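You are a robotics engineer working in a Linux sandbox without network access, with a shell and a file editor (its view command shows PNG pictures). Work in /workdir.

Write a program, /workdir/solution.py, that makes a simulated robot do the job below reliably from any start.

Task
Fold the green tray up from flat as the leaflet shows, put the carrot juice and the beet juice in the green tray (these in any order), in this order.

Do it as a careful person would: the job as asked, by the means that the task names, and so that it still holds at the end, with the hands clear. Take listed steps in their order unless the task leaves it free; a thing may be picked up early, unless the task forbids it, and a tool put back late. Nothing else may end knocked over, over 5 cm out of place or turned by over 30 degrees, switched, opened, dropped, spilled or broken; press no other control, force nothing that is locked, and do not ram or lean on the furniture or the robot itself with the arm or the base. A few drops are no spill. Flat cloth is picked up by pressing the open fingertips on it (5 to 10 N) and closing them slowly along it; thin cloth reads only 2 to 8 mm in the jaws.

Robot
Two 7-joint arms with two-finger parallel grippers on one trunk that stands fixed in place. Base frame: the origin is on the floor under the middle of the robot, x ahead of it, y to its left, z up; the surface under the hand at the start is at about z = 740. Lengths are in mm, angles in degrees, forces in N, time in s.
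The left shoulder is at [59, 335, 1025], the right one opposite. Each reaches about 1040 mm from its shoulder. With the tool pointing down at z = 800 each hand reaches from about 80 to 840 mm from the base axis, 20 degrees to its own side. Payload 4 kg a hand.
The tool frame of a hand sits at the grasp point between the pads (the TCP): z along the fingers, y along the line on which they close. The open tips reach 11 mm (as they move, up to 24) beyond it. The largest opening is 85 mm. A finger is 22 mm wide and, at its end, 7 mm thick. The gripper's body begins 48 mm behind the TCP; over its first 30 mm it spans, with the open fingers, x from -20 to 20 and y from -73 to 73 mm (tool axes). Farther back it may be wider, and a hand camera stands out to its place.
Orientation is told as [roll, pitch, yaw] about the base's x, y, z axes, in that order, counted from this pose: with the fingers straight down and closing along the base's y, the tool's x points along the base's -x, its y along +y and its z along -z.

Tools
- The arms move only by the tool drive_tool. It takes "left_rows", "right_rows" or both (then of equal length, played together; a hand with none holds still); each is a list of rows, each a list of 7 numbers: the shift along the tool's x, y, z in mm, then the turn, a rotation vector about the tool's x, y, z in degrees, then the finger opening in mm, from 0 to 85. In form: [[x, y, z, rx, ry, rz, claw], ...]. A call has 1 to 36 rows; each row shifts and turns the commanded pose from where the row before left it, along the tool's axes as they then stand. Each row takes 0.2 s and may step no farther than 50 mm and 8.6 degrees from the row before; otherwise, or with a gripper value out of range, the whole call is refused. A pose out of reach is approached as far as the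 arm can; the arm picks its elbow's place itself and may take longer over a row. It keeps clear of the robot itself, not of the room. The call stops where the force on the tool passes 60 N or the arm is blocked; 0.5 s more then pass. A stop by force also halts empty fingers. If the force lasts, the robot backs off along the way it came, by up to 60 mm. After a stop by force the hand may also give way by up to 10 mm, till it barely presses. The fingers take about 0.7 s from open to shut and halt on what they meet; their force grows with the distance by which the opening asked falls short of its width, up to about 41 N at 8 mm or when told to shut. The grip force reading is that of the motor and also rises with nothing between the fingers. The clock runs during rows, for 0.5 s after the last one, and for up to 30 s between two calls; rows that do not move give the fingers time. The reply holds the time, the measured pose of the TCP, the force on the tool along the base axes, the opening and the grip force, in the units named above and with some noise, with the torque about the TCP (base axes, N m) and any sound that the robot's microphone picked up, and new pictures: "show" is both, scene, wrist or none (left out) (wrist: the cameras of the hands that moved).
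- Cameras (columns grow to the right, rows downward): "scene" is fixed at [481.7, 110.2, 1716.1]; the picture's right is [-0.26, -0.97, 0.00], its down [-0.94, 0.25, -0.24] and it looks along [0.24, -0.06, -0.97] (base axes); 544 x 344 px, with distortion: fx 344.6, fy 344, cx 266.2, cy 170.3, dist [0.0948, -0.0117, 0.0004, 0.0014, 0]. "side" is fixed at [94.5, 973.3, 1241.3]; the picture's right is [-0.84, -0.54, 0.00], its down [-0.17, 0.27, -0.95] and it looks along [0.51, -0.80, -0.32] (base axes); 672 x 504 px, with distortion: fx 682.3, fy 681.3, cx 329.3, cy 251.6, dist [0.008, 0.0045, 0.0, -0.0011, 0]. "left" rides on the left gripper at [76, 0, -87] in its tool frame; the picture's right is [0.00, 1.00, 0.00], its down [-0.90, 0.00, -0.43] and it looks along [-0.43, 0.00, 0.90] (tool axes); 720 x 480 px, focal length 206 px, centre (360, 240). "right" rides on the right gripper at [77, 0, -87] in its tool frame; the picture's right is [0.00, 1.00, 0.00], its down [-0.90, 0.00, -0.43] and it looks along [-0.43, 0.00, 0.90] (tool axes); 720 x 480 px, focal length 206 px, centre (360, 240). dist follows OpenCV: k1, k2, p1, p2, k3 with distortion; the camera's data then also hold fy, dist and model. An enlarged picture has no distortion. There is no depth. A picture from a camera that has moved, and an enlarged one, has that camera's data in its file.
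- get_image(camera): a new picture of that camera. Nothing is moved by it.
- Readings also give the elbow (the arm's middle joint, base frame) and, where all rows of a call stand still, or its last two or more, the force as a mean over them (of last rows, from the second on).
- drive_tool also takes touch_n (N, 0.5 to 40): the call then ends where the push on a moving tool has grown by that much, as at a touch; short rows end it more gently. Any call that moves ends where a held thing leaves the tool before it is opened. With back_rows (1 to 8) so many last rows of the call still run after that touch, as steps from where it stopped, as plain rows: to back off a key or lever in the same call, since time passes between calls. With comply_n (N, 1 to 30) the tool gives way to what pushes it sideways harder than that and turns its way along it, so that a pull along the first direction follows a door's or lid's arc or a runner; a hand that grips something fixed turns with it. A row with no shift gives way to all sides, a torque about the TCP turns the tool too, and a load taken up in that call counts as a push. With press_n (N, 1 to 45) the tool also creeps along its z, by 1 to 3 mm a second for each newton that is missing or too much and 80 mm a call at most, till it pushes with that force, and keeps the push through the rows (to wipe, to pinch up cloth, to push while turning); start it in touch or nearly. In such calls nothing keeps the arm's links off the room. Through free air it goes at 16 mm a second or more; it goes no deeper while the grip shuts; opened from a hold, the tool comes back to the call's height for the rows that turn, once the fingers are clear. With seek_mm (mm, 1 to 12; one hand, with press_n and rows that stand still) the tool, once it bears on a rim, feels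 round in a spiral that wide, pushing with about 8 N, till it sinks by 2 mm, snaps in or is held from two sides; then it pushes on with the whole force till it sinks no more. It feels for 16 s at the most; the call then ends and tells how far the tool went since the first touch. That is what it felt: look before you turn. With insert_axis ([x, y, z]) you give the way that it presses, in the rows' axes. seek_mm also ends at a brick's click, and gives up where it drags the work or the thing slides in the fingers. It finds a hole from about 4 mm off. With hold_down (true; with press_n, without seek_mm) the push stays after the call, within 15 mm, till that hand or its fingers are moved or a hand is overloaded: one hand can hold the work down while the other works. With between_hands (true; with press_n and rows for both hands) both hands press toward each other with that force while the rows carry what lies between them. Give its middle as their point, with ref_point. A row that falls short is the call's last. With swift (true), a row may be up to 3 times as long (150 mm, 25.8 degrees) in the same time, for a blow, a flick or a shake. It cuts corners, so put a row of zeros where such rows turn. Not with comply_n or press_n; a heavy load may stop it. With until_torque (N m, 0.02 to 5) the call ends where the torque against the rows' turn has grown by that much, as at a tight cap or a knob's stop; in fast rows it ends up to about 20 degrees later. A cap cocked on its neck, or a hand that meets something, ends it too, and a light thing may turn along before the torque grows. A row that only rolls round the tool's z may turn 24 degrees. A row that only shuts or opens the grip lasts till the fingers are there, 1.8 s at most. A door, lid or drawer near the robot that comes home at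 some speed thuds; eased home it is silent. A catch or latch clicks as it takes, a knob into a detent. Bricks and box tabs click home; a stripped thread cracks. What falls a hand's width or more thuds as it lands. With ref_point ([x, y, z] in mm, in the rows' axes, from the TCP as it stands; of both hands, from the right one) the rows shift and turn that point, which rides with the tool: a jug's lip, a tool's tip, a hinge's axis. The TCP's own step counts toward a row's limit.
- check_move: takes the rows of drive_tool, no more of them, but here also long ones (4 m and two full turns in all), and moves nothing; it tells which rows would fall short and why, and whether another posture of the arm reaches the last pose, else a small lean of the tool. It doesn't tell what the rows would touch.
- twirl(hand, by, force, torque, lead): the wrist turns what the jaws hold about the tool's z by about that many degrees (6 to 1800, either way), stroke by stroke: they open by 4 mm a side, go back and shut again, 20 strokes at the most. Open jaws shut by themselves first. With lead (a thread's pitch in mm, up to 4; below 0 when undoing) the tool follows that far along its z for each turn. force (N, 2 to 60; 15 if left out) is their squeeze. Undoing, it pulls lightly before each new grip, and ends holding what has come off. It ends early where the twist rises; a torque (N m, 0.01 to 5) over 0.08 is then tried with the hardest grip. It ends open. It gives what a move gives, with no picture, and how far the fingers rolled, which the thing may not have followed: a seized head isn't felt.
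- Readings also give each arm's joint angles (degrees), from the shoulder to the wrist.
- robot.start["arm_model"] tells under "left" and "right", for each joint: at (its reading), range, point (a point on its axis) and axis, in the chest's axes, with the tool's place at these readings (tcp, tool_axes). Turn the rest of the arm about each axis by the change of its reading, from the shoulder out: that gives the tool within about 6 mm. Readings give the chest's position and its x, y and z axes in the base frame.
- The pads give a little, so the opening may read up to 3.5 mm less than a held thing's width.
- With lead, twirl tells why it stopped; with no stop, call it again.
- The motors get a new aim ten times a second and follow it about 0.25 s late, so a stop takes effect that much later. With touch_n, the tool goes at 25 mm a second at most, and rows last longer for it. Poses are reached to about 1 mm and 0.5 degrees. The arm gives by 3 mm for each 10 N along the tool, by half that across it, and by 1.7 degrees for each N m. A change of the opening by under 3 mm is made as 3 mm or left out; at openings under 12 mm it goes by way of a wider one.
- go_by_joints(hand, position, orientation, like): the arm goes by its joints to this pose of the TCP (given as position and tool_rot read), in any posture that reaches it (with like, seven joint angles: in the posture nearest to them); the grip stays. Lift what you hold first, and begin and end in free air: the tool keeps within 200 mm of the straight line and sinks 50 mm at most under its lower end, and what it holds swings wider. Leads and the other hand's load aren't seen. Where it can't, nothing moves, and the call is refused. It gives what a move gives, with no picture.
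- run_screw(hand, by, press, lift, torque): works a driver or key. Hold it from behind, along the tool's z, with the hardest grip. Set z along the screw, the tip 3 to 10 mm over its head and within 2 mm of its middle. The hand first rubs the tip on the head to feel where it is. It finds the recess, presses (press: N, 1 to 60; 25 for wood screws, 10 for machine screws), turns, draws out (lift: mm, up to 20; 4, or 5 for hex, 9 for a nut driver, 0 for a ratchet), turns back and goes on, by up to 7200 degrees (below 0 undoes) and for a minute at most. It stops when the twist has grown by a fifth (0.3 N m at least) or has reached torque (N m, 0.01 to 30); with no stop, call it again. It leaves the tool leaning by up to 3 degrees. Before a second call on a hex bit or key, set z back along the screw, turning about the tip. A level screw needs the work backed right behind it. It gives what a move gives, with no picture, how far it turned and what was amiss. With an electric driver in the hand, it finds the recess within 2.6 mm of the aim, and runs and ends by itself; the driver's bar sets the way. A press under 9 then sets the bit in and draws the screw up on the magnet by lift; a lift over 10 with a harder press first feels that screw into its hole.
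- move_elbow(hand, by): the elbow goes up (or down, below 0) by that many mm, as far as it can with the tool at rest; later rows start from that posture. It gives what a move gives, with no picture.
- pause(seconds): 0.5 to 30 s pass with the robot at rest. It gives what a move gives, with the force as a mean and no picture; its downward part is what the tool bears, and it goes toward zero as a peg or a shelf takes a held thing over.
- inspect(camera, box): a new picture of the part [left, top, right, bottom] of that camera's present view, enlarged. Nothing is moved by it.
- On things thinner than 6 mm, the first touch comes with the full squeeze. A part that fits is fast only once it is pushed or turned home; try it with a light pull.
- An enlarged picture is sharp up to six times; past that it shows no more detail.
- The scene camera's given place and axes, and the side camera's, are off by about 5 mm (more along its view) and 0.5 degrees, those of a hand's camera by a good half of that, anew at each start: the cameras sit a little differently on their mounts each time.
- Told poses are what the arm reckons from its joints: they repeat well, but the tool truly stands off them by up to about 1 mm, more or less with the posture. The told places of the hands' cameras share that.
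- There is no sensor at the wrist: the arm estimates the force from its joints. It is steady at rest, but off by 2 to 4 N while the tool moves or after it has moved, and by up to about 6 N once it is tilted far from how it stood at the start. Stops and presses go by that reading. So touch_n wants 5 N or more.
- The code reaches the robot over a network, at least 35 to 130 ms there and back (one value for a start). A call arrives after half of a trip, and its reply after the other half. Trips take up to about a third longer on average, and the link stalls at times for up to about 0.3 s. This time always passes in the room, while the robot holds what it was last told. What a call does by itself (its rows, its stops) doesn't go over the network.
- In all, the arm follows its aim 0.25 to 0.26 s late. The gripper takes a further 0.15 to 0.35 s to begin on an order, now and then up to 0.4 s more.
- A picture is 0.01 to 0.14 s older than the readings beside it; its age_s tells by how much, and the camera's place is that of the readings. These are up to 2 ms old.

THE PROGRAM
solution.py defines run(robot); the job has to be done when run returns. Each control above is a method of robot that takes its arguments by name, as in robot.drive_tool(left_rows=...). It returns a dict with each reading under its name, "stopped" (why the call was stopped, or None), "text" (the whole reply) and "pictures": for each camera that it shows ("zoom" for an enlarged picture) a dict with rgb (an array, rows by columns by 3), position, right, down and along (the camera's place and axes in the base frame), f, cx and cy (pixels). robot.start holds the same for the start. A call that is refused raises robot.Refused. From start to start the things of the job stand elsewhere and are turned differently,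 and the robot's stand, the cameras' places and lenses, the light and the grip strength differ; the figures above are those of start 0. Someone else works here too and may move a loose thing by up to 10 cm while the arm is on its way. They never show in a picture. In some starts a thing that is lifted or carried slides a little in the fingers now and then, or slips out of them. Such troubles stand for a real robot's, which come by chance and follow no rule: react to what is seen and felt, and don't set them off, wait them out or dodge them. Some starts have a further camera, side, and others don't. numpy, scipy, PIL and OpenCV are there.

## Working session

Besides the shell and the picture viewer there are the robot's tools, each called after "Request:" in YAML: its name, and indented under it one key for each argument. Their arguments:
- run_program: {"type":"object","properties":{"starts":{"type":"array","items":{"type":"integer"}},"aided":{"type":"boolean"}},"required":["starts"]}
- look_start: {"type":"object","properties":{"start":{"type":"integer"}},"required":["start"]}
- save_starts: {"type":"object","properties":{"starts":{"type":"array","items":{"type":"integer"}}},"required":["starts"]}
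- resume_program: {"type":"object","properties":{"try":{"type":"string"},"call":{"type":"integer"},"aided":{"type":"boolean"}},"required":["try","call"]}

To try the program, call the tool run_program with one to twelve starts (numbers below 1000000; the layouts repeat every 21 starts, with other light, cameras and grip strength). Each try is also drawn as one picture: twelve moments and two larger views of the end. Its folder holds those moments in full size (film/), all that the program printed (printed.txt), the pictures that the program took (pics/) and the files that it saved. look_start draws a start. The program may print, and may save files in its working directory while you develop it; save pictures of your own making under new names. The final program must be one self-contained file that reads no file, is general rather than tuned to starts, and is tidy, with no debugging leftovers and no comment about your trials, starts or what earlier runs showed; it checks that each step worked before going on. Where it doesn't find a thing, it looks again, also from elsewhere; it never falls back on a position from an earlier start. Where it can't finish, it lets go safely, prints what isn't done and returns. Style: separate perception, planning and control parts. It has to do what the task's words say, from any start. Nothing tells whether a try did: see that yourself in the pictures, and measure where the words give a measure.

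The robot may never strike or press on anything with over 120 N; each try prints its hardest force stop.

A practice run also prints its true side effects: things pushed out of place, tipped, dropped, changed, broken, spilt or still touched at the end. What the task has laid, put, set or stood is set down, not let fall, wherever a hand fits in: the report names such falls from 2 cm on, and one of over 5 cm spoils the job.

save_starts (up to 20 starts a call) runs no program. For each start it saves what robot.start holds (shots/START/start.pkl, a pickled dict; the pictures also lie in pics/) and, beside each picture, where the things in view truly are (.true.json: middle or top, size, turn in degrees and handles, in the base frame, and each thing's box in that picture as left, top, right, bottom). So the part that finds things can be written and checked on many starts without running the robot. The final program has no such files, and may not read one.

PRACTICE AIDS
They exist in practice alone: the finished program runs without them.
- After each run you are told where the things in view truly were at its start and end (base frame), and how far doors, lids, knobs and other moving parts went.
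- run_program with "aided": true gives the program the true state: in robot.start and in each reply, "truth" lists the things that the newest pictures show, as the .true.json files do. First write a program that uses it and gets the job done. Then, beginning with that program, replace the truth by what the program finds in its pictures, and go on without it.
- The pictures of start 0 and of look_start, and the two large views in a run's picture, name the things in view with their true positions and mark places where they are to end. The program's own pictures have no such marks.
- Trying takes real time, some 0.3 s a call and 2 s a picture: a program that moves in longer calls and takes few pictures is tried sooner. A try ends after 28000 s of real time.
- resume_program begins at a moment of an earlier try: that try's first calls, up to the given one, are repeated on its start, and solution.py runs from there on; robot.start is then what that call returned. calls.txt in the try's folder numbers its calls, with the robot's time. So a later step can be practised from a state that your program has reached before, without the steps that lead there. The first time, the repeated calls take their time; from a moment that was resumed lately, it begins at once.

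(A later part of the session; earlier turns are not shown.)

Request:
run_program:
  starts: [21,30,37,40,25,33]
  aided: true

```text
start 21: the program ran to its end; ended at 794 s after 476 calls; force stops 0; side effects: none; picture: runs/035_start21/film.png
truly, at the start (base frame, mm): green tray middle [631.0, 41.0, 741.0], turned -64.0 degrees; carrot juice middle [831.0, 12.0, 806.0], turned -10.0 degrees; green tray inside top [635.0, 43.0, 742.0], turned -64.0 degrees; beet juice middle [784.0, -115.0, 807.0], turned -164.0 degrees; green tray left inner wall middle [556.0, 197.0, 741.0], turned to -0.0 degrees (shut 90.0, open 0.0); green tray left wall top middle [568.0, 172.0, 741.0], turned to -0.0 degrees (shut 90.0, open 0.0); green tray left outer wall middle [580.0, 147.0, 741.0], turned to 0.0 degrees (shut 90.0, open 0.0); green tray left front ear middle [510.0, 108.0, 741.0], turned to -0.0 degrees (shut 90.0, open 0.0); green tray right front ear middle [608.0, -95.0, 741.0], turned to -0.0 degrees (shut 90.0, open 0.0); juicing bowl middle [640.0, -229.0, 776.0], turned 0.0 degrees; green tray left back ear middle [654.0, 178.0, 741.0], turned to 0.0 degrees (shut 90.0, open 0.0); green tray front wall middle [557.0, 6.0, 741.0], turned to -0.0 degrees (shut 90.0, open 0.0); wiper cage middle [575.0, -363.0, 765.0], turned -90.0 degrees; green tray right wall top middle [694.0, -90.0, 741.0], turned to -0.0 degrees (shut 90.0, open 0.0); green tray right outer wall middle [682.0, -64.0, 741.0], turned to 0.0 degrees (shut 90.0, open 0.0); green tray right inner wall middle [706.0, -115.0, 741.0], turned to -0.0 degrees (shut 90.0, open 0.0)
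truly, at the end (base frame, mm): green tray middle [568.0, 187.0, 741.0], turned -87.0 degrees; carrot juice middle [580.0, 135.0, 808.0], turned -10.0 degrees; green tray inside top [572.0, 187.0, 742.0], turned -87.0 degrees; beet juice middle [573.0, 225.0, 808.0], turned -166.0 degrees; green tray left wall top middle [563.0, 275.0, 793.0], turned to 85.5 degrees (shut 90.0, open 0.0); green tray left front ear middle [532.0, 273.0, 765.0], turned to 89.5 degrees (shut 90.0, open 0.0); green tray left outer wall middle [563.0, 278.0, 767.0], turned to 89.5 degrees (shut 90.0, open 0.0); green tray left inner wall middle [563.0, 272.0, 768.0], turned to 93.6 degrees (shut 90.0, open 0.0); wiper cage middle [575.0, -363.0, 765.0], turned -90.0 degrees; green tray front wall middle [512.0, 184.0, 767.0], turned to 90.8 degrees (shut 90.0, open 0.0); green tray left back ear middle [596.0, 277.0, 767.0], turned to 89.5 degrees (shut 90.0, open 0.0); green tray back wall middle [625.0, 190.0, 767.0], turned to 86.2 degrees (shut 90.0, open 0.0); green tray right wall top middle [572.0, 98.0, 793.0], turned to 84.2 degrees (shut 90.0, open 0.0); juicing bowl middle [640.0, -229.0, 776.0], turned 0.0 degrees; green tray right front ear middle [541.0, 96.0, 765.0], turned to 89.5 degrees (shut 90.0, open 0.0); green tray right inner wall middle [572.0, 101.0, 768.0], turned to 94.9 degrees (shut 90.0, open 0.0)
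truly, parts that move: green tray left inner wall turns from 90 (shut) to 0 (open) degrees: -0 at the start, -12.5 to 107 on the way, 93.6 at the end; green tray left wall top turns from 90 (shut) to 0 (open) degrees: -0 at the start, -12.1 to 104 on the way, 85.5 at the end; green tray left outer wall turns from 90 (shut) to 0 (open) degrees: 0 at the start, 0 to 90.5 on the way, 89.5 at the end; green tray left front ear turns from 90 (shut) to 0 (open) degrees: -0 at the start, -78.1 to 162.9 on the way, 89.5 at the end; green tray right front ear turns from 90 (shut) to 0 (open) degrees: -0 at the start, -78.1 to 169 on the way, 89.5 at the end; green tray left back ear turns from 90 (shut) to 0 (open) degrees: 0 at the start, -77.9 to 161.9 on the way, 89.5 at the end; green tray front wall turns from 90 (shut) to 0 (open) degrees: -0 at the start, -0 to 164.9 on the way, 90.8 at the end; green tray right wall top turns from 90 (shut) to 0 (open) degrees: -0 at the start, -0 to 103.5 on the way, 84.2 at the end
The tray is folded and holds both juices.

start 30: the program ran to its end; ended at 643 s after 338 calls; force stops 0; side effects: none; picture: runs/035_start30/film.png
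truly, at the start (base frame, mm): green tray middle [646.0, 15.0, 741.0], turned -101.0 degrees; carrot juice middle [848.0, -140.0, 806.0], turned 119.0 degrees; green tray inside top [650.0, 14.0, 742.0], turned -101.0 degrees; beet juice middle [875.0, 93.0, 806.0], turned 85.0 degrees; green tray right inner wall middle [612.0, -155.0, 741.0], turned to -0.0 degrees (shut 90.0, open 0.0); green tray right front ear middle [545.0, -79.0, 741.0], turned to -0.0 degrees (shut 90.0, open 0.0); green tray right wall top middle [617.0, -127.0, 741.0], turned to -0.0 degrees (shut 90.0, open 0.0); green tray right outer wall middle [623.0, -100.0, 741.0], turned to 0.0 degrees (shut 90.0, open 0.0); green tray left front ear middle [590.0, 142.0, 741.0], turned to -0.0 degrees (shut 90.0, open 0.0); juicing bowl middle [690.0, -279.0, 776.0], turned 0.0 degrees; green tray right back ear middle [703.0, -111.0, 741.0], turned to 0.0 degrees (shut 90.0, open 0.0); green tray left inner wall middle [681.0, 185.0, 741.0], turned to -0.0 degrees (shut 90.0, open 0.0); green tray left wall top middle [675.0, 158.0, 741.0], turned to -0.0 degrees (shut 90.0, open 0.0); green tray left outer wall middle [669.0, 130.0, 741.0], turned to 0.0 degrees (shut 90.0, open 0.0); wiper cage middle [625.0, -413.0, 765.0], turned -90.0 degrees; green tray front wall middle [566.0, 31.0, 741.0], turned to -0.0 degrees (shut 90.0, open 0.0)
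truly, at the end (base frame, mm): green tray middle [664.0, 67.0, 741.0], turned -95.0 degrees; carrot juice middle [673.0, 64.0, 767.0], turned 21.0 degrees; green tray inside top [668.0, 67.0, 742.0], turned -95.0 degrees; beet juice middle [631.0, 30.0, 808.0], turned 65.0 degrees; wiper cage middle [625.0, -413.0, 765.0], turned -90.0 degrees; green tray left front ear middle [639.0, 158.0, 767.0], turned to 89.5 degrees (shut 90.0, open 0.0); green tray left wall top middle [672.0, 156.0, 793.0], turned to 84.7 degrees (shut 90.0, open 0.0); juicing bowl middle [690.0, -279.0, 776.0], turned 0.0 degrees; green tray left outer wall middle [672.0, 158.0, 767.0], turned to 89.4 degrees (shut 90.0, open 0.0); green tray left inner wall middle [671.0, 153.0, 768.0], turned to 94.5 degrees (shut 90.0, open 0.0); green tray front wall middle [606.0, 72.0, 767.0], turned to 86.5 degrees (shut 90.0, open 0.0); green tray left back ear middle [706.0, 152.0, 768.0], turned to 89.6 degrees (shut 90.0, open 0.0); cone strainer middle [756.0, -412.0, 768.0], turned -90.0 degrees
truly, parts that move: green tray right inner wall turns from 90 (shut) to 0 (open) degrees: -0 at the start, -0 to 107.4 on the way, 95.3 at the end; green tray right front ear turns from 90 (shut) to 0 (open) degrees: -0 at the start, -76.3 to 172 on the way, 89.5 at the end; green tray right wall top turns from 90 (shut) to 0 (open) degrees: -0 at the start, -0 to 103.2 on the way, 83.8 at the end; green tray right outer wall turns from 90 (shut) to 0 (open) degrees: 0 at the start, 0 to 90.5 on the way, 89.5 at the end; green tray left front ear turns from 90 (shut) to 0 (open) degrees: -0 at the start, -76.3 to 163.7 on the way, 89.5 at the end; green tray right back ear turns from 90 (shut) to 0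 (open) degrees: 0 at the start, -74.2 to 172 on the way, 89.5 at the end; green tray left inner wall turns from 90 (shut) to 0 (open) degrees: -0 at the start, -0 to 107.7 on the way, 94.5 at the end; green tray left wall top turns from 90 (shut) to 0 (open) degrees: -0 at the start, -0 to 103.3 on the way, 84.7 at the end
Stopped: the carrot juice cannot be reached.
Not done: put the carrot juice in the tray.

start 37: the program ran to its end; ended at 712 s after 409 calls; force stops 0; side effects: none; picture: runs/035_start37/film.png
truly, at the start (base frame, mm): green tray middle [547.0, -14.0, 741.0], turned 106.0 degrees; carrot juice middle [699.0, 90.0, 806.0], turned -64.0 degrees; green tray inside top [543.0, -15.0, 742.0], turned 106.0 degrees; beet juice middle [761.0, -5.0, 806.0], turned 104.0 degrees; green tray right inner wall middle [500.0, 153.0, 741.0], turned to -0.0 degrees (shut 90.0, open 0.0); green tray right wall top middle [508.0, 126.0, 741.0], turned to -0.0 degrees (shut 90.0, open 0.0); green tray left back ear middle [500.0, -144.0, 741.0], turned to 0.0 degrees (shut 90.0, open 0.0); green tray right outer wall middle [516.0, 99.0, 741.0], turned to 0.0 degrees (shut 90.0, open 0.0); green tray back wall middle [468.0, -36.0, 741.0], turned to -0.0 degrees (shut 90.0, open 0.0); green tray right front ear middle [594.0, 117.0, 741.0], turned to -0.0 degrees (shut 90.0, open 0.0); green tray right back ear middle [439.0, 73.0, 741.0], turned to -0.0 degrees (shut 90.0, open 0.0); green tray left outer wall middle [579.0, -126.0, 741.0], turned to 0.0 degrees (shut 90.0, open 0.0); green tray left wall top middle [587.0, -154.0, 741.0], turned to -0.0 degrees (shut 90.0, open 0.0); green tray left inner wall middle [594.0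, -180.0, 741.0], turned to -0.0 degrees (shut 90.0, open 0.0); card tray leaflet middle [800.0, 247.0, 873.0], turned -40.0 degrees; green tray left front ear middle [655.0, -101.0, 741.0], turned to -0.0 degrees (shut 90.0, open 0.0)
truly, at the end (base frame, mm): green tray middle [528.0, -25.0, 741.0], turned 103.0 degrees; carrot juice middle [517.0, 19.0, 808.0], turned -62.0 degrees; green tray inside top [524.0, -26.0, 742.0], turned 103.0 degrees; beet juice middle [538.0, -73.0, 808.0], turned 109.0 degrees; green tray left wall top middle [548.0, -111.0, 793.0], turned to 84.0 degrees (shut 90.0, open 0.0); green tray left back ear middle [516.0, -119.0, 767.0], turned to 89.5 degrees (shut 90.0, open 0.0); green tray left outer wall middle [549.0, -114.0, 767.0], turned to 89.5 degrees (shut 90.0, open 0.0); green tray left inner wall middle [548.0, -109.0, 768.0], turned to 95.1 degrees (shut 90.0, open 0.0); green tray right wall top middle [508.0, 61.0, 793.0], turned to 84.3 degrees (shut 90.0, open 0.0); green tray right outer wall middle [507.0, 64.0, 767.0], turned to 89.5 degrees (shut 90.0, open 0.0); green tray left front ear middle [579.0, -104.0, 765.0], turned to 89.5 degrees (shut 90.0, open 0.0); green tray right back ear middle [475.0, 54.0, 767.0], turned to 89.5 degrees (shut 90.0, open 0.0); green tray right inner wall middle [508.0, 59.0, 768.0], turned to 94.9 degrees (shut 90.0, open 0.0); green tray right front ear middle [539.0, 69.0, 765.0], turned to 89.5 degrees (shut 90.0, open 0.0); green tray back wall middle [472.0, -38.0, 767.0], turned to 86.3 degrees (shut 90.0, open 0.0); juicing bowl middle [721.0, -240.0, 776.0], turned 45.0 degrees
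truly, parts that move: green tray right inner wall turns from 90 (shut) to 0 (open) degrees: -0 at the start, -0 to 105.5 on the way, 94.9 at the end; green tray right wall top turns from 90 (shut) to 0 (open) degrees: -0 at the start, -0 to 104 on the way, 84.3 at the end; green tray left back ear turns from 90 (shut) to 0 (open) degrees: 0 at the start, -76.5 to 171.4 on the way, 89.5 at the end; green tray right outer wall turns from 90 (shut) to 0 (open) degrees: 0 at the start, 0 to 90.5 on the way, 89.5 at the end; green tray back wall turns from 90 (shut) to 0 (open) degrees: -0 at the start, -0 to 165 on the way, 86.3 at the end; green tray right front ear turns from 90 (shut) to 0 (open) degrees: -0 at the start, -74.8 to 161.6 on the way, 89.5 at the end; green tray right back ear turns from 90 (shut) to 0 (open) degrees: -0 at the start, -76.5 to 160.2 on the way, 89.5 at the end; green tray left outer wall turns from 90 (shut) to 0 (open) degrees: 0 at the start, 0 to 90.5 on the way, 89.5 at the end
The carrot juice is not in the tray yet: stopped in row 6 (left hand): the held thing left the tool; the commanded pose is now the measured one.
The tray is folded and holds both juices.

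start 40: the program ran to its end; ended at 702 s after 409 calls; force stops 0; side effects: none; picture: runs/035_start40/film.png
truly, at the start (base frame, mm): green tray middle [642.0, -21.0, 741.0], turned 90.0 degrees; carrot juice middle [868.0, 172.0, 806.0], turned 3.0 degrees; green tray inside top [638.0, -21.0, 742.0], turned 90.0 degrees; beet juice middle [873.0, -134.0, 806.0], turned -173.0 degrees; green tray left back ear middle [561.0, -134.0, 741.0], turned to 0.0 degrees (shut 90.0, open 0.0); green tray left inner wall middle [641.0, -194.0, 741.0], turned to -0.0 degrees (shut 90.0, open 0.0); wiper cage middle [625.0, -413.0, 765.0], turned -90.0 degrees; green tray left wall top middle [641.0, -167.0, 741.0], turned to -0.0 degrees (shut 90.0, open 0.0); juicing bowl middle [690.0, -279.0, 776.0], turned 0.0 degrees; green tray left outer wall middle [641.0, -138.0, 741.0], turned to 0.0 degrees (shut 90.0, open 0.0); green tray right back ear middle [562.0, 92.0, 741.0], turned to -0.0 degrees (shut 90.0, open 0.0); green tray back wall middle [560.0, -21.0, 741.0], turned to -0.0 degrees (shut 90.0, open 0.0); green tray left front ear middle [722.0, -134.0, 741.0], turned to -0.0 degrees (shut 90.0, open 0.0); green tray right inner wall middle [642.0, 152.0, 741.0], turned to -0.0 degrees (shut 90.0, open 0.0); green tray right wall top middle [642.0, 124.0, 741.0], turned to -0.0 degrees (shut 90.0, open 0.0); green tray right outer wall middle [642.0, 96.0, 741.0], turned to 0.0 degrees (shut 90.0, open 0.0)
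truly, at the end (base frame, mm): green tray middle [600.0, 50.0, 741.0], turned 86.0 degrees; carrot juice middle [600.0, 96.0, 808.0], turned 3.0 degrees; green tray inside top [596.0, 51.0, 742.0], turned 86.0 degrees; beet juice middle [597.0, 3.0, 808.0], turned -168.0 degrees; wiper cage middle [625.0, -413.0, 765.0], turned -90.0 degrees; green tray right wall top middle [605.0, 139.0, 793.0], turned to 85.1 degrees (shut 90.0, open 0.0); green tray right back ear middle [572.0, 141.0, 767.0], turned to 89.5 degrees (shut 90.0, open 0.0); green tray right outer wall middle [606.0, 141.0, 767.0], turned to 89.5 degrees (shut 90.0, open 0.0); green tray right inner wall middle [605.0, 136.0, 768.0], turned to 94.1 degrees (shut 90.0, open 0.0); green tray right front ear middle [637.0, 137.0, 766.0], turned to 89.5 degrees (shut 90.0, open 0.0); juicing bowl middle [690.0, -279.0, 776.0], turned 0.0 degrees; green tray back wall middle [542.0, 54.0, 767.0], turned to 86.2 degrees (shut 90.0, open 0.0); green tray left wall top middle [595.0, -38.0, 793.0], turned to 84.3 degrees (shut 90.0, open 0.0); green tray left back ear middle [561.0, -36.0, 767.0], turned to 89.5 degrees (shut 90.0, open 0.0); green tray left outer wall middle [594.0, -41.0, 767.0], turned to 89.5 degrees (shut 90.0, open 0.0); green tray left inner wall middle [595.0, -35.0, 768.0], turned to 94.9 degrees (shut 90.0, open 0.0)
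truly, parts that move: green tray left back ear turns from 90 (shut) to 0 (open) degrees: 0 at the start, -75.7 to 167.4 on the way, 89.5 at the end; green tray left inner wall turns from 90 (shut) to 0 (open) degrees: -0 at the start, -0 to 107.9 on the way, 94.9 at the end; green tray left wall top turns from 90 (shut) to 0 (open) degrees: -0 at the start, -0 to 104.3 on the way, 84.3 at the end; green tray left outer wall turns from 90 (shut) to 0 (open) degrees: 0 at the start, 0 to 90.5 on the way, 89.5 at the end; green tray right back ear turns from 90 (shut) to 0 (open) degrees: -0 at the start, -75.7 to 161.5 on the way, 89.5 at the end; green tray back wall turns from 90 (shut) to 0 (open) degrees: -0 at the start, -0 to 164.7 on the way, 86.2 at the end; green tray left front ear turns from 90 (shut) to 0 (open) degrees: -0 at the start, -74 to 168.2 on the way, 89.5 at the end; green tray right inner wall turns from 90 (shut) to 0 (open) degrees: -0 at the start, -0.4 to 105.2 on the way, 94.1 at the end
The tray is folded and holds both juices.

start 25: the program ran to its end; ended at 716 s after 346 calls; force stops 0; side effects: none; picture: runs/035_start25/film.png
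truly, at the start (base frame, mm): green tray middle [451.0, -17.0, 741.0], turned -35.0 degrees; carrot juice middle [553.0, 92.0, 806.0], turned -153.0 degrees; green tray inside top [454.0, -14.0, 742.0], turned -35.0 degrees; beet juice middle [662.0, -4.0, 806.0], turned -166.0 degrees; green tray right front ear middle [497.0, -148.0, 741.0], turned to -0.0 degrees (shut 90.0, open 0.0); green tray right wall top middle [570.0, -101.0, 741.0], turned to -0.0 degrees (shut 90.0, open 0.0); green tray right outer wall middle [547.0, -85.0, 741.0], turned to 0.0 degrees (shut 90.0, open 0.0); green tray right inner wall middle [593.0, -117.0, 741.0], turned to -0.0 degrees (shut 90.0, open 0.0); green tray front wall middle [404.0, -84.0, 741.0], turned to -0.0 degrees (shut 90.0, open 0.0); green tray left back ear middle [406.0, 113.0, 741.0], turned to 0.0 degrees (shut 90.0, open 0.0); green tray back wall middle [499.0, 50.0, 741.0], turned to -0.0 degrees (shut 90.0, open 0.0); green tray right back ear middle [590.0, -17.0, 741.0], turned to 0.0 degrees (shut 90.0, open 0.0); card tray leaflet middle [786.0, 167.0, 873.0], turned -51.0 degrees; green tray left outer wall middle [356.0, 50.0, 741.0], turned to 0.0 degrees (shut 90.0, open 0.0); juicing bowl middle [721.0, -311.0, 776.0], turned 45.0 degrees; green tray left wall top middle [333.0, 66.0, 741.0], turned to -0.0 degrees (shut 90.0, open 0.0)
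truly, at the end (base frame, mm): green tray middle [472.0, -112.0, 741.0], turned -27.0 degrees; carrot juice middle [430.0, -90.0, 808.0], turned -148.0 degrees; green tray inside top [474.0, -108.0, 742.0], turned -27.0 degrees; beet juice middle [513.0, -133.0, 808.0], turned -166.0 degrees; green tray front wall middle [447.0, -162.0, 767.0], turned to 90.3 degrees (shut 90.0, open 0.0); green tray right wall top middle [552.0, -152.0, 793.0], turned to 83.9 degrees (shut 90.0, open 0.0); green tray right front ear middle [537.0, -180.0, 765.0], turned to 89.5 degrees (shut 90.0, open 0.0); green tray right inner wall middle [549.0, -150.0, 768.0], turned to 95.3 degrees (shut 90.0, open 0.0); green tray right outer wall middle [554.0, -153.0, 767.0], turned to 89.5 degrees (shut 90.0, open 0.0); green tray left wall top middle [393.0, -72.0, 793.0], turned to 84.9 degrees (shut 90.0, open 0.0); green tray left front ear middle [379.0, -101.0, 765.0], turned to 89.5 degrees (shut 90.0, open 0.0); green tray left inner wall middle [395.0, -74.0, 768.0], turned to 94.2 degrees (shut 90.0, open 0.0); green tray left outer wall middle [391.0, -71.0, 767.0], turned to 89.5 degrees (shut 90.0, open 0.0); green tray right back ear middle [566.0, -122.0, 767.0], turned to 89.5 degrees (shut 90.0, open 0.0); green tray back wall middle [498.0, -60.0, 767.0], turned to 86.5 degrees (shut 90.0, open 0.0); green tray left back ear middle [408.0, -43.0, 767.0], turned to 89.5 degrees (shut 90.0, open 0.0)
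truly, parts that move: green tray right front ear turns from 90 (shut) to 0 (open) degrees: -0 at the start, -77.8 to 170.2 on the way, 89.5 at the end; green tray right wall top turns from 90 (shut) to 0 (open) degrees: -0 at the start, -0 to 103.5 on the way, 83.9 at the end; green tray right outer wall turns from 90 (shut) to 0 (open) degrees: 0 at the start, 0 to 90.5 on the way, 89.5 at the end; green tray right inner wall turns from 90 (shut) to 0 (open) degrees: -0 at the start, -0 to 106.6 on the way, 95.3 at the end; green tray front wall turns from 90 (shut) to 0 (open) degrees: -0 at the start, -0 to 165.6 on the way, 90.3 at the end; green tray left back ear turns from 90 (shut) to 0 (open) degrees: 0 at the start, -76.6 to 163.1 on the way, 89.5 at the end; green tray back wall turns from 90 (shut) to 0 (open) degrees: -0 at the start, -0 to 165 on the way, 86.5 at the end; green tray right back ear turns from 90 (shut) to 0 (open) degrees: 0 at the start, -76.6 to 171.9 on the way, 89.5 at the end
The tray is folded and holds both juices.

start 33: the program ran to its end; ended at 918 s after 464 calls; force stops 0; side effects: none; picture: runs/035_start33/film.png
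truly, at the start (base frame, mm): green tray middle [556.0, -124.0, 741.0], turned -26.0 degrees; carrot juice middle [541.0, 174.0, 806.0], turned -129.0 degrees; green tray inside top [558.0, -121.0, 742.0], turned -26.0 degrees; beet juice middle [676.0, -20.0, 806.0], turned -54.0 degrees; green tray front wall middle [520.0, -198.0, 741.0], turned to -0.0 degrees (shut 90.0, open 0.0); green tray left back ear middle [491.0, -2.0, 741.0], turned to 0.0 degrees (shut 90.0, open 0.0); green tray left front ear middle [420.0, -146.0, 741.0], turned to -0.0 degrees (shut 90.0, open 0.0); green tray right front ear middle [622.0, -246.0, 741.0], turned to -0.0 degrees (shut 90.0, open 0.0); green tray left outer wall middle [452.0, -72.0, 741.0], turned to 0.0 degrees (shut 90.0, open 0.0); green tray back wall middle [593.0, -51.0, 741.0], turned to -0.0 degrees (shut 90.0, open 0.0); card tray leaflet middle [805.0, 179.0, 873.0], turned -42.0 degrees; green tray right outer wall middle [661.0, -176.0, 741.0], turned to 0.0 degrees (shut 90.0, open 0.0); green tray left wall top middle [426.0, -60.0, 741.0], turned to -0.0 degrees (shut 90.0, open 0.0); green tray left inner wall middle [401.0, -47.0, 741.0], turned to -0.0 degrees (shut 90.0, open 0.0); green tray right wall top middle [687.0, -189.0, 741.0], turned to -0.0 degrees (shut 90.0, open 0.0); green tray right inner wall middle [712.0, -201.0, 741.0], turned to -0.0 degrees (shut 90.0, open 0.0)
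truly, at the end (base frame, mm): green tray middle [443.0, -129.0, 741.0], turned -25.0 degrees; carrot juice middle [402.0, -109.0, 808.0], turned -129.0 degrees; green tray inside top [445.0, -125.0, 742.0], turned -25.0 degrees; beet juice middle [487.0, -146.0, 808.0], turned 26.0 degrees; green tray front wall middle [419.0, -181.0, 767.0], turned to 86.8 degrees (shut 90.0, open 0.0); green tray right wall top middle [524.0, -167.0, 793.0], turned to 83.9 degrees (shut 90.0, open 0.0); green tray right front ear middle [509.0, -197.0, 767.0], turned to 89.5 degrees (shut 90.0, open 0.0); green tray right inner wall middle [521.0, -166.0, 768.0], turned to 95.2 degrees (shut 90.0, open 0.0); green tray right outer wall middle [526.0, -168.0, 767.0], turned to 89.5 degrees (shut 90.0, open 0.0); green tray left wall top middle [363.0, -91.0, 793.0], turned to 83.9 degrees (shut 90.0, open 0.0); green tray left front ear middle [349.0, -121.0, 767.0], turned to 89.5 degrees (shut 90.0, open 0.0); green tray right back ear middle [537.0, -137.0, 766.0], turned to 89.5 degrees (shut 90.0, open 0.0); green tray left inner wall middle [366.0, -92.0, 768.0], turned to 95.2 degrees (shut 90.0, open 0.0); green tray left outer wall middle [361.0, -90.0, 767.0], turned to 89.5 degrees (shut 90.0, open 0.0); green tray back wall middle [468.0, -77.0, 767.0], turned to 87.4 degrees (shut 90.0, open 0.0); green tray left back ear middle [377.0, -61.0, 766.0], turned to 89.5 degrees (shut 90.0, open 0.0)
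truly, parts that move: green tray front wall turns from 90 (shut) to 0 (open) degrees: -0 at the start, -0 to 165.5 on the way, 86.8 at the end; green tray left back ear turns from 90 (shut) to 0 (open) degrees: 0 at the start, -78.9 to 164.9 on the way, 89.5 at the end; green tray left front ear turns from 90 (shut) to 0 (open) degrees: -0 at the start, -77.6 to 162.5 on the way, 89.5 at the end; green tray right front ear turns from 90 (shut) to 0 (open) degrees: -0 at the start, -77.6 to 166.1 on the way, 89.5 at the end; green tray left outer wall turns from 90 (shut) to 0 (open) degrees: 0 at the start, 0 to 90.5 on the way, 89.5 at the end; green tray back wall turns from 90 (shut) to 0 (open) degrees: -0 at the start, -0 to 165.2 on the way, 87.4 at the end; green tray right outer wall turns from 90 (shut) to 0 (open) degrees: 0 at the start, 0 to 90.5 on the way, 89.5 at the end; green tray left wall top turns from 90 (shut) to 0 (open) degrees: -0 at the start, -0 to 103.9 on the way, 83.9 at the end
Could not turn in the far left ear yet: the tray was not where it had been.
The beet juice is not in the tray yet: it is not where it was.
The tray is folded and holds both juices.
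```

```bash
cd /workdir && for s in 30 21 37 33; do echo == $s; awk '/lock the right end/{f=1} f' runs/035_start$s/log.txt | cut -c1-150 | sed 's/np.float64//g; s/  */ /g'; done; echo; for s in 21 33; do echo == $s; grep -E "slid|PRINT|try" runs/035_start$s/log.txt | cut -c1-120| sed 's/  */ /g'; done
```

```text
== 30
[269|499] lock the right end r [ 0 -1] m14
[287|530] tray 0.98 [608.6 100.8 -96.2] err[ 0.6 -1.2 -0.2] RFE=95/90 ROW=88/90 RWT=88/83 RIW=97/96
[293|543] pick beet Grasp(hand='left', angle=(180.0), lean=(45.0), camera=1)
[303|565] grip 49.0 41.2
[311|578] placed [47. 0. 1.6]
[315|593] bottle beet True [606.7 52.5 807.7] like 0.61 [-0.3 -0.5] 0
[315|593] pick carrot Grasp(hand='right', angle=(165.0), lean=(45.0), camera=1)
[325|614] grip 49.0 40.0
[333|628] TEXT right hand out of reach, approached as far as the arm can: row 3 (row 3: the arm would meet the other arm; short by 8.0 mm and 0.0 de
[333|628] placed [-47. 0. 1.6]
[334|629] TEXT right hand out of reach, approached as far as the arm can: row 2 (row 2: the arm would meet the other arm; short by 35.0 mm and 0.0 d
[337|642] bottle carrot True [672.5 67.7 766.1] LYING like 0.66 [-0.5 3.7] 90
[337|642] bottle beet True [629.5 30. 807.7] like 0.63 [-1.5 -0. ] 0
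[337|642] PRINT Stopped: the carrot juice cannot be reached.
[337|642] PRINT Not done: put the carrot juice in the tray.
[338|642] end [668.6 66.3 -96.7] err[ 4.6 -0.7 -1.7] FW=81/86 BW=92/86 LFE=91/90 LBE=90/90 LOW=89/89 LWT=89/85 LIW=96/94 RFE=95/90 RBE=96/90 ROW=90/9
== 21
[406|681] lock the right end r [ 0 -1] m14
[416|702] STOP stopped in row 3 (right hand): the held thing left the tool; the commanded pose is now the
[426|714] tray 0.99 [569.8 186.7 -87.3] err[ 1.8 -0.3 -0.3] ROW=89/90 RWT=80/84 RIW=96/96
[429|722] STOP stopped in row 3 (left hand): the held thing left the tool; the commanded pose is now the 
[432|726] pick carrot Grasp(hand='left', angle=(120.0), lean=(45.0), camera=1)
[442|740] grip 49.5 24.8
[450|753] placed [47. -0. 1.6]
[454|759] bottle carrot True [581.1 135.9 807.8] like 0.64 [1.1 0.9] 0
[454|759] pick beet Grasp(hand='left', angle=(120.0), lean=(45.0), camera=1)
[464|771] grip 50.1 24.3
[468|778] tray 0.64 [575.9 181.8 -87.3] err[ 7.9 -5.2 -0.3] FW=85/91 BW=95/86 LOW=83/90 ROW=95/90
[472|790] placed [-47. 0. 1.6]
[475|794] bottle beet True [574.1 224.6 807.8] like 0.59 [ 1.1 -0.4] 0
[475|794] PRINT The tray is folded and holds both juices.
[476|794] end [574.5 181.4 -86.2] err[ 6.5 -5.6 0.8] FW=86/91 BW=94/86 LFE=92/90 LBE=90/90 LOW=83/90 LWT=88/86 LIW=96/94 RFE=92/90 RBE=96/90 ROW=95/9
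== 37
[317|513] lock the right end r [ 0 -1] m13
[328|536] STOP stopped in row 3 (right hand): the held thing left the tool; the commanded pose is now the
[337|546] tray 0.98 [527.2 -30.7 -76.8] err[-1.8 -5.7 0.2] ROW=95/90 RWT=87/83 RIW=97/96
[340|553] STOP stopped in row 3 (left hand): the held thing left the tool; the commanded pose is now the 
[344|560] pick carrot Grasp(hand='left', angle=(180.0), lean=(45.0), camera=1)
[354|584] grip 49.1 22.9
[355|585] STOP stopped in row 6 (left hand): the held thing left the tool; the commanded pose is now the 
[355|585] PRINT The carrot juice is not in the tray yet: stopped in row 6 (left hand): the held thing left the tool; the commanded pose is now the mea
[359|599] pick carrot Grasp(hand='left', angle=(180.0), lean=(45.0), camera=1)
[367|618] bottle carrot True [706.5 90.8 806.2] like 0.73 [-0.5 0.8] 0
[369|622] grip 49.1 23.6
[377|636] placed [-47. 0. 1.6]
[381|651] bottle carrot True [515.8 21.1 807.8] like 0.56 [-1.2 2.1] 0
[381|651] pick beet Grasp(hand='left', angle=(195.0), lean=(45.0), camera=1)
[391|673] grip 49.7 24.3
[399|686] placed [47. 0. 1.6]
[403|701] bottle beet False [538.1 -72.2 807.8] like 0.15 [0.1 0.8] 0
[408|712] PRINT The tray is folded and holds both juices.
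[409|712] end [527.5 -26. -76.9] err[-0.5 -1. 0.1] FW=88/86 BW=90/90 LFE=80/90 LBE=79/90 LOW=87/90 LWT=87/84 LIW=96/95 RFE=92/90 RBE=98/90 ROW=91/9
== 33
[366|706] lock the right end r [ 0 -1] m9
[375|734] STOP stopped in row 3 (right hand): the held thing left the tool; the commanded pose is now the
[378|738] STOP stopped in row 3 (right hand): the held thing left the tool; the commanded pose is now the
[388|749] tray 0.98 [ 444.4 -128.5 -25.4] err[ 0.4 1.5 -0.4] ROW=90/90 RWT=87/83 RIW=97/96
[399|790] pick carrot Grasp(hand='right', angle=(300.0), lean=(45.0), camera=1)
[409|805] grip 49.5 23.9
[417|819] placed [-47. -0. 1.6]
[421|824] bottle carrot True [ 402.1 -108.1 807.4] like 0.74 [0.1 0.9] 0
[426|835] pick beet Grasp(hand='left', angle=(135.0), lean=(45.0), camera=1)
[433|849] PRINT The beet juice is not in the tray yet: it is not where it was.
[441|870] pick beet Grasp(hand='right', angle=(180.0), lean=(45.0), camera=1)
[451|891] grip 49.5 25.4
[459|910] placed [47. 0. 1.6]
[463|917] bottle beet True [ 485.2 -145.8 805.8] like 0.37 [-1.8 0.2] 0
[463|917] tray 0.72 [ 443.8 -127.1 -25.2] err[ 0.8 1.9 -0.2] BW=97/87 RBE=88/90
[463|917] PRINT The tray is folded and holds both juices.
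[464|917] end [ 443.8 -127.1 -25.2] err[ 0.8 1.9 -0.2] FW=87/87 BW=97/87 LFE=89/90 LBE=91/90 LOW=89/90 LWT=91/84 LIW=96/95 RFE=86/90 RBE=88/90 ROW=9

== 21
[25|49] slide [630.1 41.8 -64.4] -> [546.1 197.8 -94.4] left
[38|71] slid [543.5 173. -81.1] err[-0.5 1. -0.1]
[120|237] slide [549.2 174.2 -78.9] -> [561.2 150.2 -83.9] left
[137|266] slid [561.2 154.6 -81.6] err[-0.8 0.6 0.4]
[137|266] slide [561.2 154.6 -81.6] -> [549.2 178.6 -86.6] left
[149|280] slid [550.3 173.2 -84.6] err[-0.7 0.2 0.4]
[149|280] slide [550.3 173.2 -84.6] -> [562.3 149.2 -89.6] left
[161|293] slid [562.6 153.4 -87.5] err[-0.4 1.4 -0.5] FW=82/81
[161|293] slide [562.6 153.4 -87.5] -> [550.6 141.4 -87.5] left
[173|307] slid [552.4 142.8 -87.5] err[-0.6 0.8 -0.5]
[268|460] raise the left end l [1 0] try 1 m14
[329|559] slide [552.6 142.7 -89.2] -> [564.6 190.7 -84.2] left
[346|586] slid [566.3 184.6 -86.9] err[-0.7 -0.4 0.1]
[374|629] raise the right end r [-1 0] try 1 m14
[390|654] raise the right end r [-1 0] try 2 m14
[475|794] PRINT The tray is folded and holds both juices.
== 33
[24|70] slide [ 556.1 -123.3 -26.3] -> [ 484.1 -111.3 -26.3] left
[37|90] slid [ 494.5 -114.6 -26.6] err[-0.5 1.4 0.4]
[125|270] slide [ 497.6 -113.9 -25.4] -> [ 473.6 -149.9 -25.4] left
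[142|310] slid [ 477.6 -149.3 -25.2] err[-0.4 0.7 -0.2] RBE=39/-38
[214|466] PRINT Could not turn in the far left ear yet: the tray was not where it had been.
[288|581] slide [ 466.6 -145.9 -25. ] -> [ 442.6 -121.9 -25. ] left
[304|604] slid [ 446.6 -126.7 -25. ] err[ 0.6 1.3 -0. ] RBE=96/92
[332|650] raise the right end r [-1 0] try 1 m14
[348|676] raise the right end r [-1 0] try 2 m14
[433|849] PRINT The beet juice is not in the tray yet: it is not where it was.
[463|917] PRINT The tray is folded and holds both juices.
```

View /workdir/runs/035_start30/film.png

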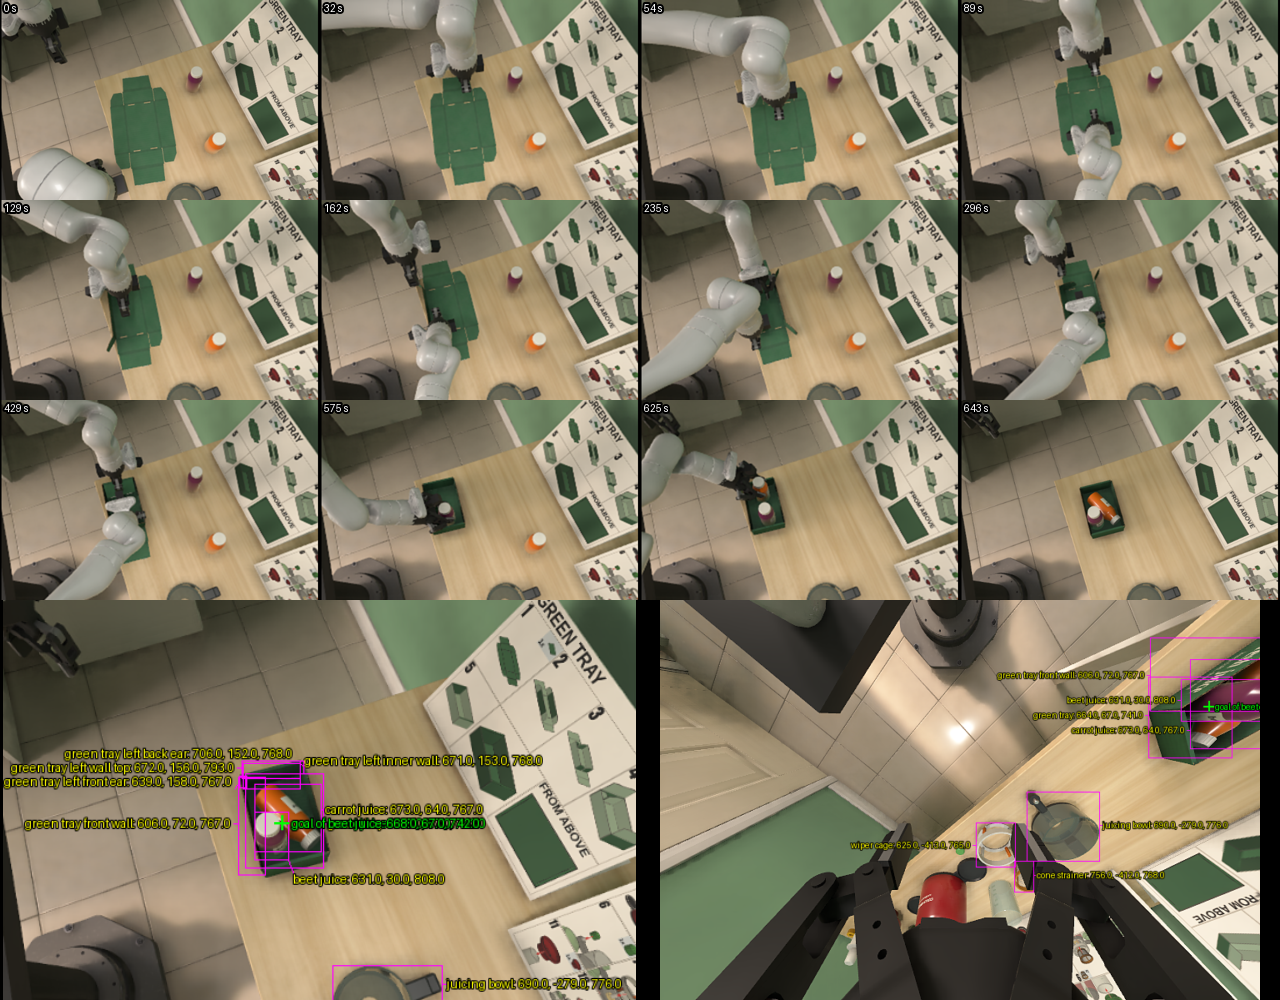

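```bash
cd /workdir && grep -h TEXT runs/035*/log.txt | cut -c1-170; f(){ sed 's/np.float64//g; s/  */ /g' | cut -c1-150; }; echo; awk -F'[[|]' '$2>=250 && $2<=285 || $2>=346 && $2<=406' runs/035_start21/log.txt | f; echo; awk -F'[[|]' '$2>=185 && $2<=235 || $2>=304 && $2<=366 || $2>=388 && $2<=445' runs/035_start33/log.txt | f; cat src/21_tray.py | sed -n 60,160p
```

```text
[333|628]   TEXT right hand out of reach, approached as far as the arm can: row 3 (row 3: the arm would meet the other arm; short by 8.0 mm and 0.0 degrees)
[334|629]   TEXT right hand out of reach, approached as far as the arm can: row 2 (row 2: the arm would meet the other arm; short by 35.0 mm and 0.0 degrees)

[251|428] tray 0.97 [552.4 145.3 -89.1] err[-0.6 1.3 -0.1] BW=88/88
[251|428] raise the left end l [1 0] m14
[268|460] tray 0.97 [552.8 142.2 -89.1] err[-0.2 -1.8 -0.1] LOW=6/3
[268|460] raise the left end l [1 0] try 1 m14
[284|486] tray 0.97 [554.3 141.6 -89.1] err[ 1.3 -1.4 -0.1] FW=86/87 LOW=34/42 LWT=5/1 LIW=4/1
[284|486] lock the left end l [ 0 -1] m14
[346|586] slid [566.3 184.6 -86.9] err[-0.7 -0.4 0.1]
[346|586] raise the right end r [-1 0] m14
[374|629] tray 0.93 [566.6 187.9 -87. ] err[-0.4 2.9 -0. ]
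[374|629] raise the right end r [-1 0] try 1 m14
[390|654] tray 0.92 [566.8 188. -87.1] err[-1.2 3. -0.1]
[390|654] raise the right end r [-1 0] try 2 m14
[406|681] tray 0.96 [567.7 188.8 -87. ] err[-0.3 2.8 0. ] ROW=37/40 RWT=20/6 RIW=-6/9
[406|681] lock the right end r [ 0 -1] m14

[192|423] tray 0.97 [ 464. -146.6 -24.7] err[0. 1.4 0.3] FW=74/74 LFE=90/84
[192|423] turn in the far left ear l [ 0 -1] m14
[202|440] tray 0.40 [ 464. -146.6 -24.7] err[-1. 1.4 0.3] BW=81/75 LBE=86/86
[205|448] STOP stopped in row 3 (right hand): the held thing left the tool; the commanded pose is now the
[209|454] tray 0.96 [ 465.1 -144.7 -25.2] err[ 0.1 3.3 -0.2] LBE=82/86
[214|466] tray 0.95 [ 464.3 -146.6 -24.8] err[-0.7 1.4 0.2] BW=75/75 LBE=90/86
[214|466] PRINT Could not turn in the far left ear yet: the tray was not where it had been.
[214|466] square the near wall l [ 0 -1] m14
[304|604] slid [ 446.6 -126.7 -25. ] err[ 0.6 1.3 -0. ] RBE=96/92
[304|604] raise the right end r [-1 0] m12
[332|650] tray 0.97 [ 442.7 -125.4 -25. ] err[-3.3 3.6 0. ]
[332|650] raise the right end r [-1 0] try 1 m14
[348|676] tray 0.96 [ 442.9 -125.6 -25. ] err[-4.1 3.4 -0. ]
[348|676] raise the right end r [-1 0] try 2 m14
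[352|684] STOP stopped in row 9 (left hand): the held thing left the tool; the commanded pose is now the 
[366|706] tray 0.96 [ 440.6 -125.7 -25.1] err[-4.4 3.3 -0.1] ROW=36/40 RWT=19/6 RIW=-7/8
[366|706] lock the right end r [ 0 -1] m9
[388|749] tray 0.98 [ 444.4 -128.5 -25.4] err[ 0.4 1.5 -0.4] ROW=90/90 RWT=87/83 RIW=97/96
[399|790] pick carrot Grasp(hand='right', angle=(300.0), lean=(45.0), camera=1)
[409|805] grip 49.5 23.9
[417|819] placed [-47. -0. 1.6]
[421|824] bottle carrot True [ 402.1 -108.1 807.4] like 0.74 [0.1 0.9] 0
[426|835] pick beet Grasp(hand='left', angle=(135.0), lean=(45.0), camera=1)
[433|849] PRINT The beet juice is not in the tray yet: it is not where it was.
[441|870] pick beet Grasp(hand='right', angle=(180.0), lean=(45.0), camera=1)
    return fit_silhouette(views, tray.changed(dict(zip(PLACE, best[1]))), dict.fromkeys(PLACE, 4.0))


def fit_silhouette(views, tray, steps):
    """Adjusts the named values, in steps of the given sizes, till the silhouette fits best."""
    def with_values(values):
        return tray.changed(dict(zip(steps, values)))

    start = [tray[key] for key in steps]
    return with_values(pattern_search(lambda v: overlap(views, with_values(v)), start, list(steps.values()), 3)[0])


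def choose_outcomes(views, tray, outcomes):
    """From each list of possible crease angles takes what fits best; in a tie, what is nearest."""
    for choices in outcomes:
        scores = np.array([overlap(views, tray.changed(choice)) for choice in choices])
        changes = np.array([sum(abs(angle - tray[key]) for key, angle in choice.items()) for choice in choices])
        tray = tray.changed(choices[(scores - changes * np.ptp(scores) / 2000).argmax()])
    return tray


def edge_points(view, tray, nudge=0.0):
    """Pixel positions of the sample points on all panels' edges, moved along the edges by nudge."""
    frames = facing_frames(view, tray)
    return view.pixels(np.vstack([(points + nudge * directions) @ frames[key][0].T + frames[key][1]
                                  for key, (points, directions) in EDGE_SAMPLES.items()]))


def find_edges(view, tray, search):
    """Which edge samples lie on the silhouette, their normals, and where the green really ends."""
    pixels = edge_points(view, tray)
    normals = unit(edge_points(view, tray, 1.0) - pixels)[:, ::-1] * [1, -1]
    offsets = np.arange(-search - 2, search + 2.1, 0.5)
    mask = tray_silhouette(view, tray).astype(np.float32)
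    ends = sample(mask, pixels[:, None] + np.array([-2.5, 2.5])[:, None] * normals[:, None])
    normals = normals * np.where(ends[:, :1] >= ends[:, 1:], 1, -1)
    lines = pixels[:, None] + offsets[:, None] * normals[:, None]
    free = sample(view.hidden.astype(np.float32), lines, 1.0).max(1) == 0
    card, contrast = sample(view.card, lines), sample(view.contrast, lines)
    drop = card[:, :-8] - card[:, 8:] - 0.02 * np.abs(offsets[4:-4])
    window = drop.argmax(1)[:, None] + np.arange(9)
    profile = np.take_along_axis(contrast, window, 1)
    green, other = profile[:, :2].mean(1), profile[:, -2:].mean(1)
    share = np.clip((profile - other[:, None]) / np.maximum(green - other, 1)[:, None], 0, 1)
    found = offsets[window[:, 0]] + 0.5 * (share.sum(1) - 0.5)
    keep = free & (np.abs(ends[:, 0] - ends[:, 1]) > 0.9) & (drop.max(1) > 1.0) & (green - other > 8)
    return keep, normals[keep], (pixels + found[:, None] * normals)[keep]


def fit_edges(views, tray, spreads, cameras=()):
    """Least-squares fit of the outline to the green edges.

    spreads names the tray's values to adjust and how far each may be off; the mounts of the
    given cameras are adjusted as well.
    """
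    prior = np.array([tray[key] for key in spreads] + [0.0] * 6 * len(cameras))
    spread = np.array(list(spreads.values()) + [s for camera in cameras for s in camera.mount_spread])
    values = np.concatenate([prior[:len(spreads)], *[camera.mount for camera in cameras]])

    def apply(values):
        for camera, mount in zip(cameras, values[len(spreads):].reshape(-1, 6)):
            camera.mount = mount
        return tray.changed(dict(zip(spreads, values)))

    for search in (7, 5, 3, 2):
        edges = [find_edges(view, apply(values), search) for view in views]

        def misses(values):
            state = apply(values)
            return np.concatenate([dot(edge_points(view, state)[keep] - found, normals)
                                   for view, (keep, normals, found) in zip(views, edges)])

        miss = misses(values)
        slopes = np.column_stack([(misses(values + 0.05 * e) - miss) / 0.05 for e in np.eye(len(values))])
        change = np.zeros(len(values))
        for _ in range(4):
            weight = 1 / (1 + ((miss + slopes @ change) / (0.3 * search)) ** 2)
            change = -np.linalg.solve(slopes.T @ (slopes * weight[:, None]) + np.diag(spread ** -2),
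                                      slopes.T @ (miss * weight) + (values - prior) / spread ** 2)
        values = values + change
    return apply(values)


def refit_tray(views, tray, outcomes=()):
    """Fits place and creases anew; creases named in outcomes may have changed by any amount."""
    tray = fit_silhouette(views, choose_outcomes(views, tray, outcomes), dict.fromkeys(PLACE, 2.0))
    tray = choose_outcomes(views, tray, outcomes)
    loose = [key for choices in outcomes for key in choices[0]] + [("wall", -1), ("wall", 1)]
    spreads = {key: 8.0 if key in loose else 3.0 for key in CREASES if key in loose or tray[key]}
    return fit_edges(views, tray, dict.fromkeys(PLACE, 10.0) | spreads)


def balance_colours(view, tray):
    """Learns a camera's colour cast from the green of the card."""
    inside = (cv2.erode(tray_silhouette(view, tray), disc(2)) > 0) & ~view.hidden & (view.card > -0.5)
    if inside.sum() > 300:
        red, green, blue = np.median(view.logs[inside], 0)
        view.camera.cast = np.clip([green - red - CARD_GREEN[0], 0, green - blue - CARD_GREEN[1]], -0.25, 0.25)
        view.classify()
```

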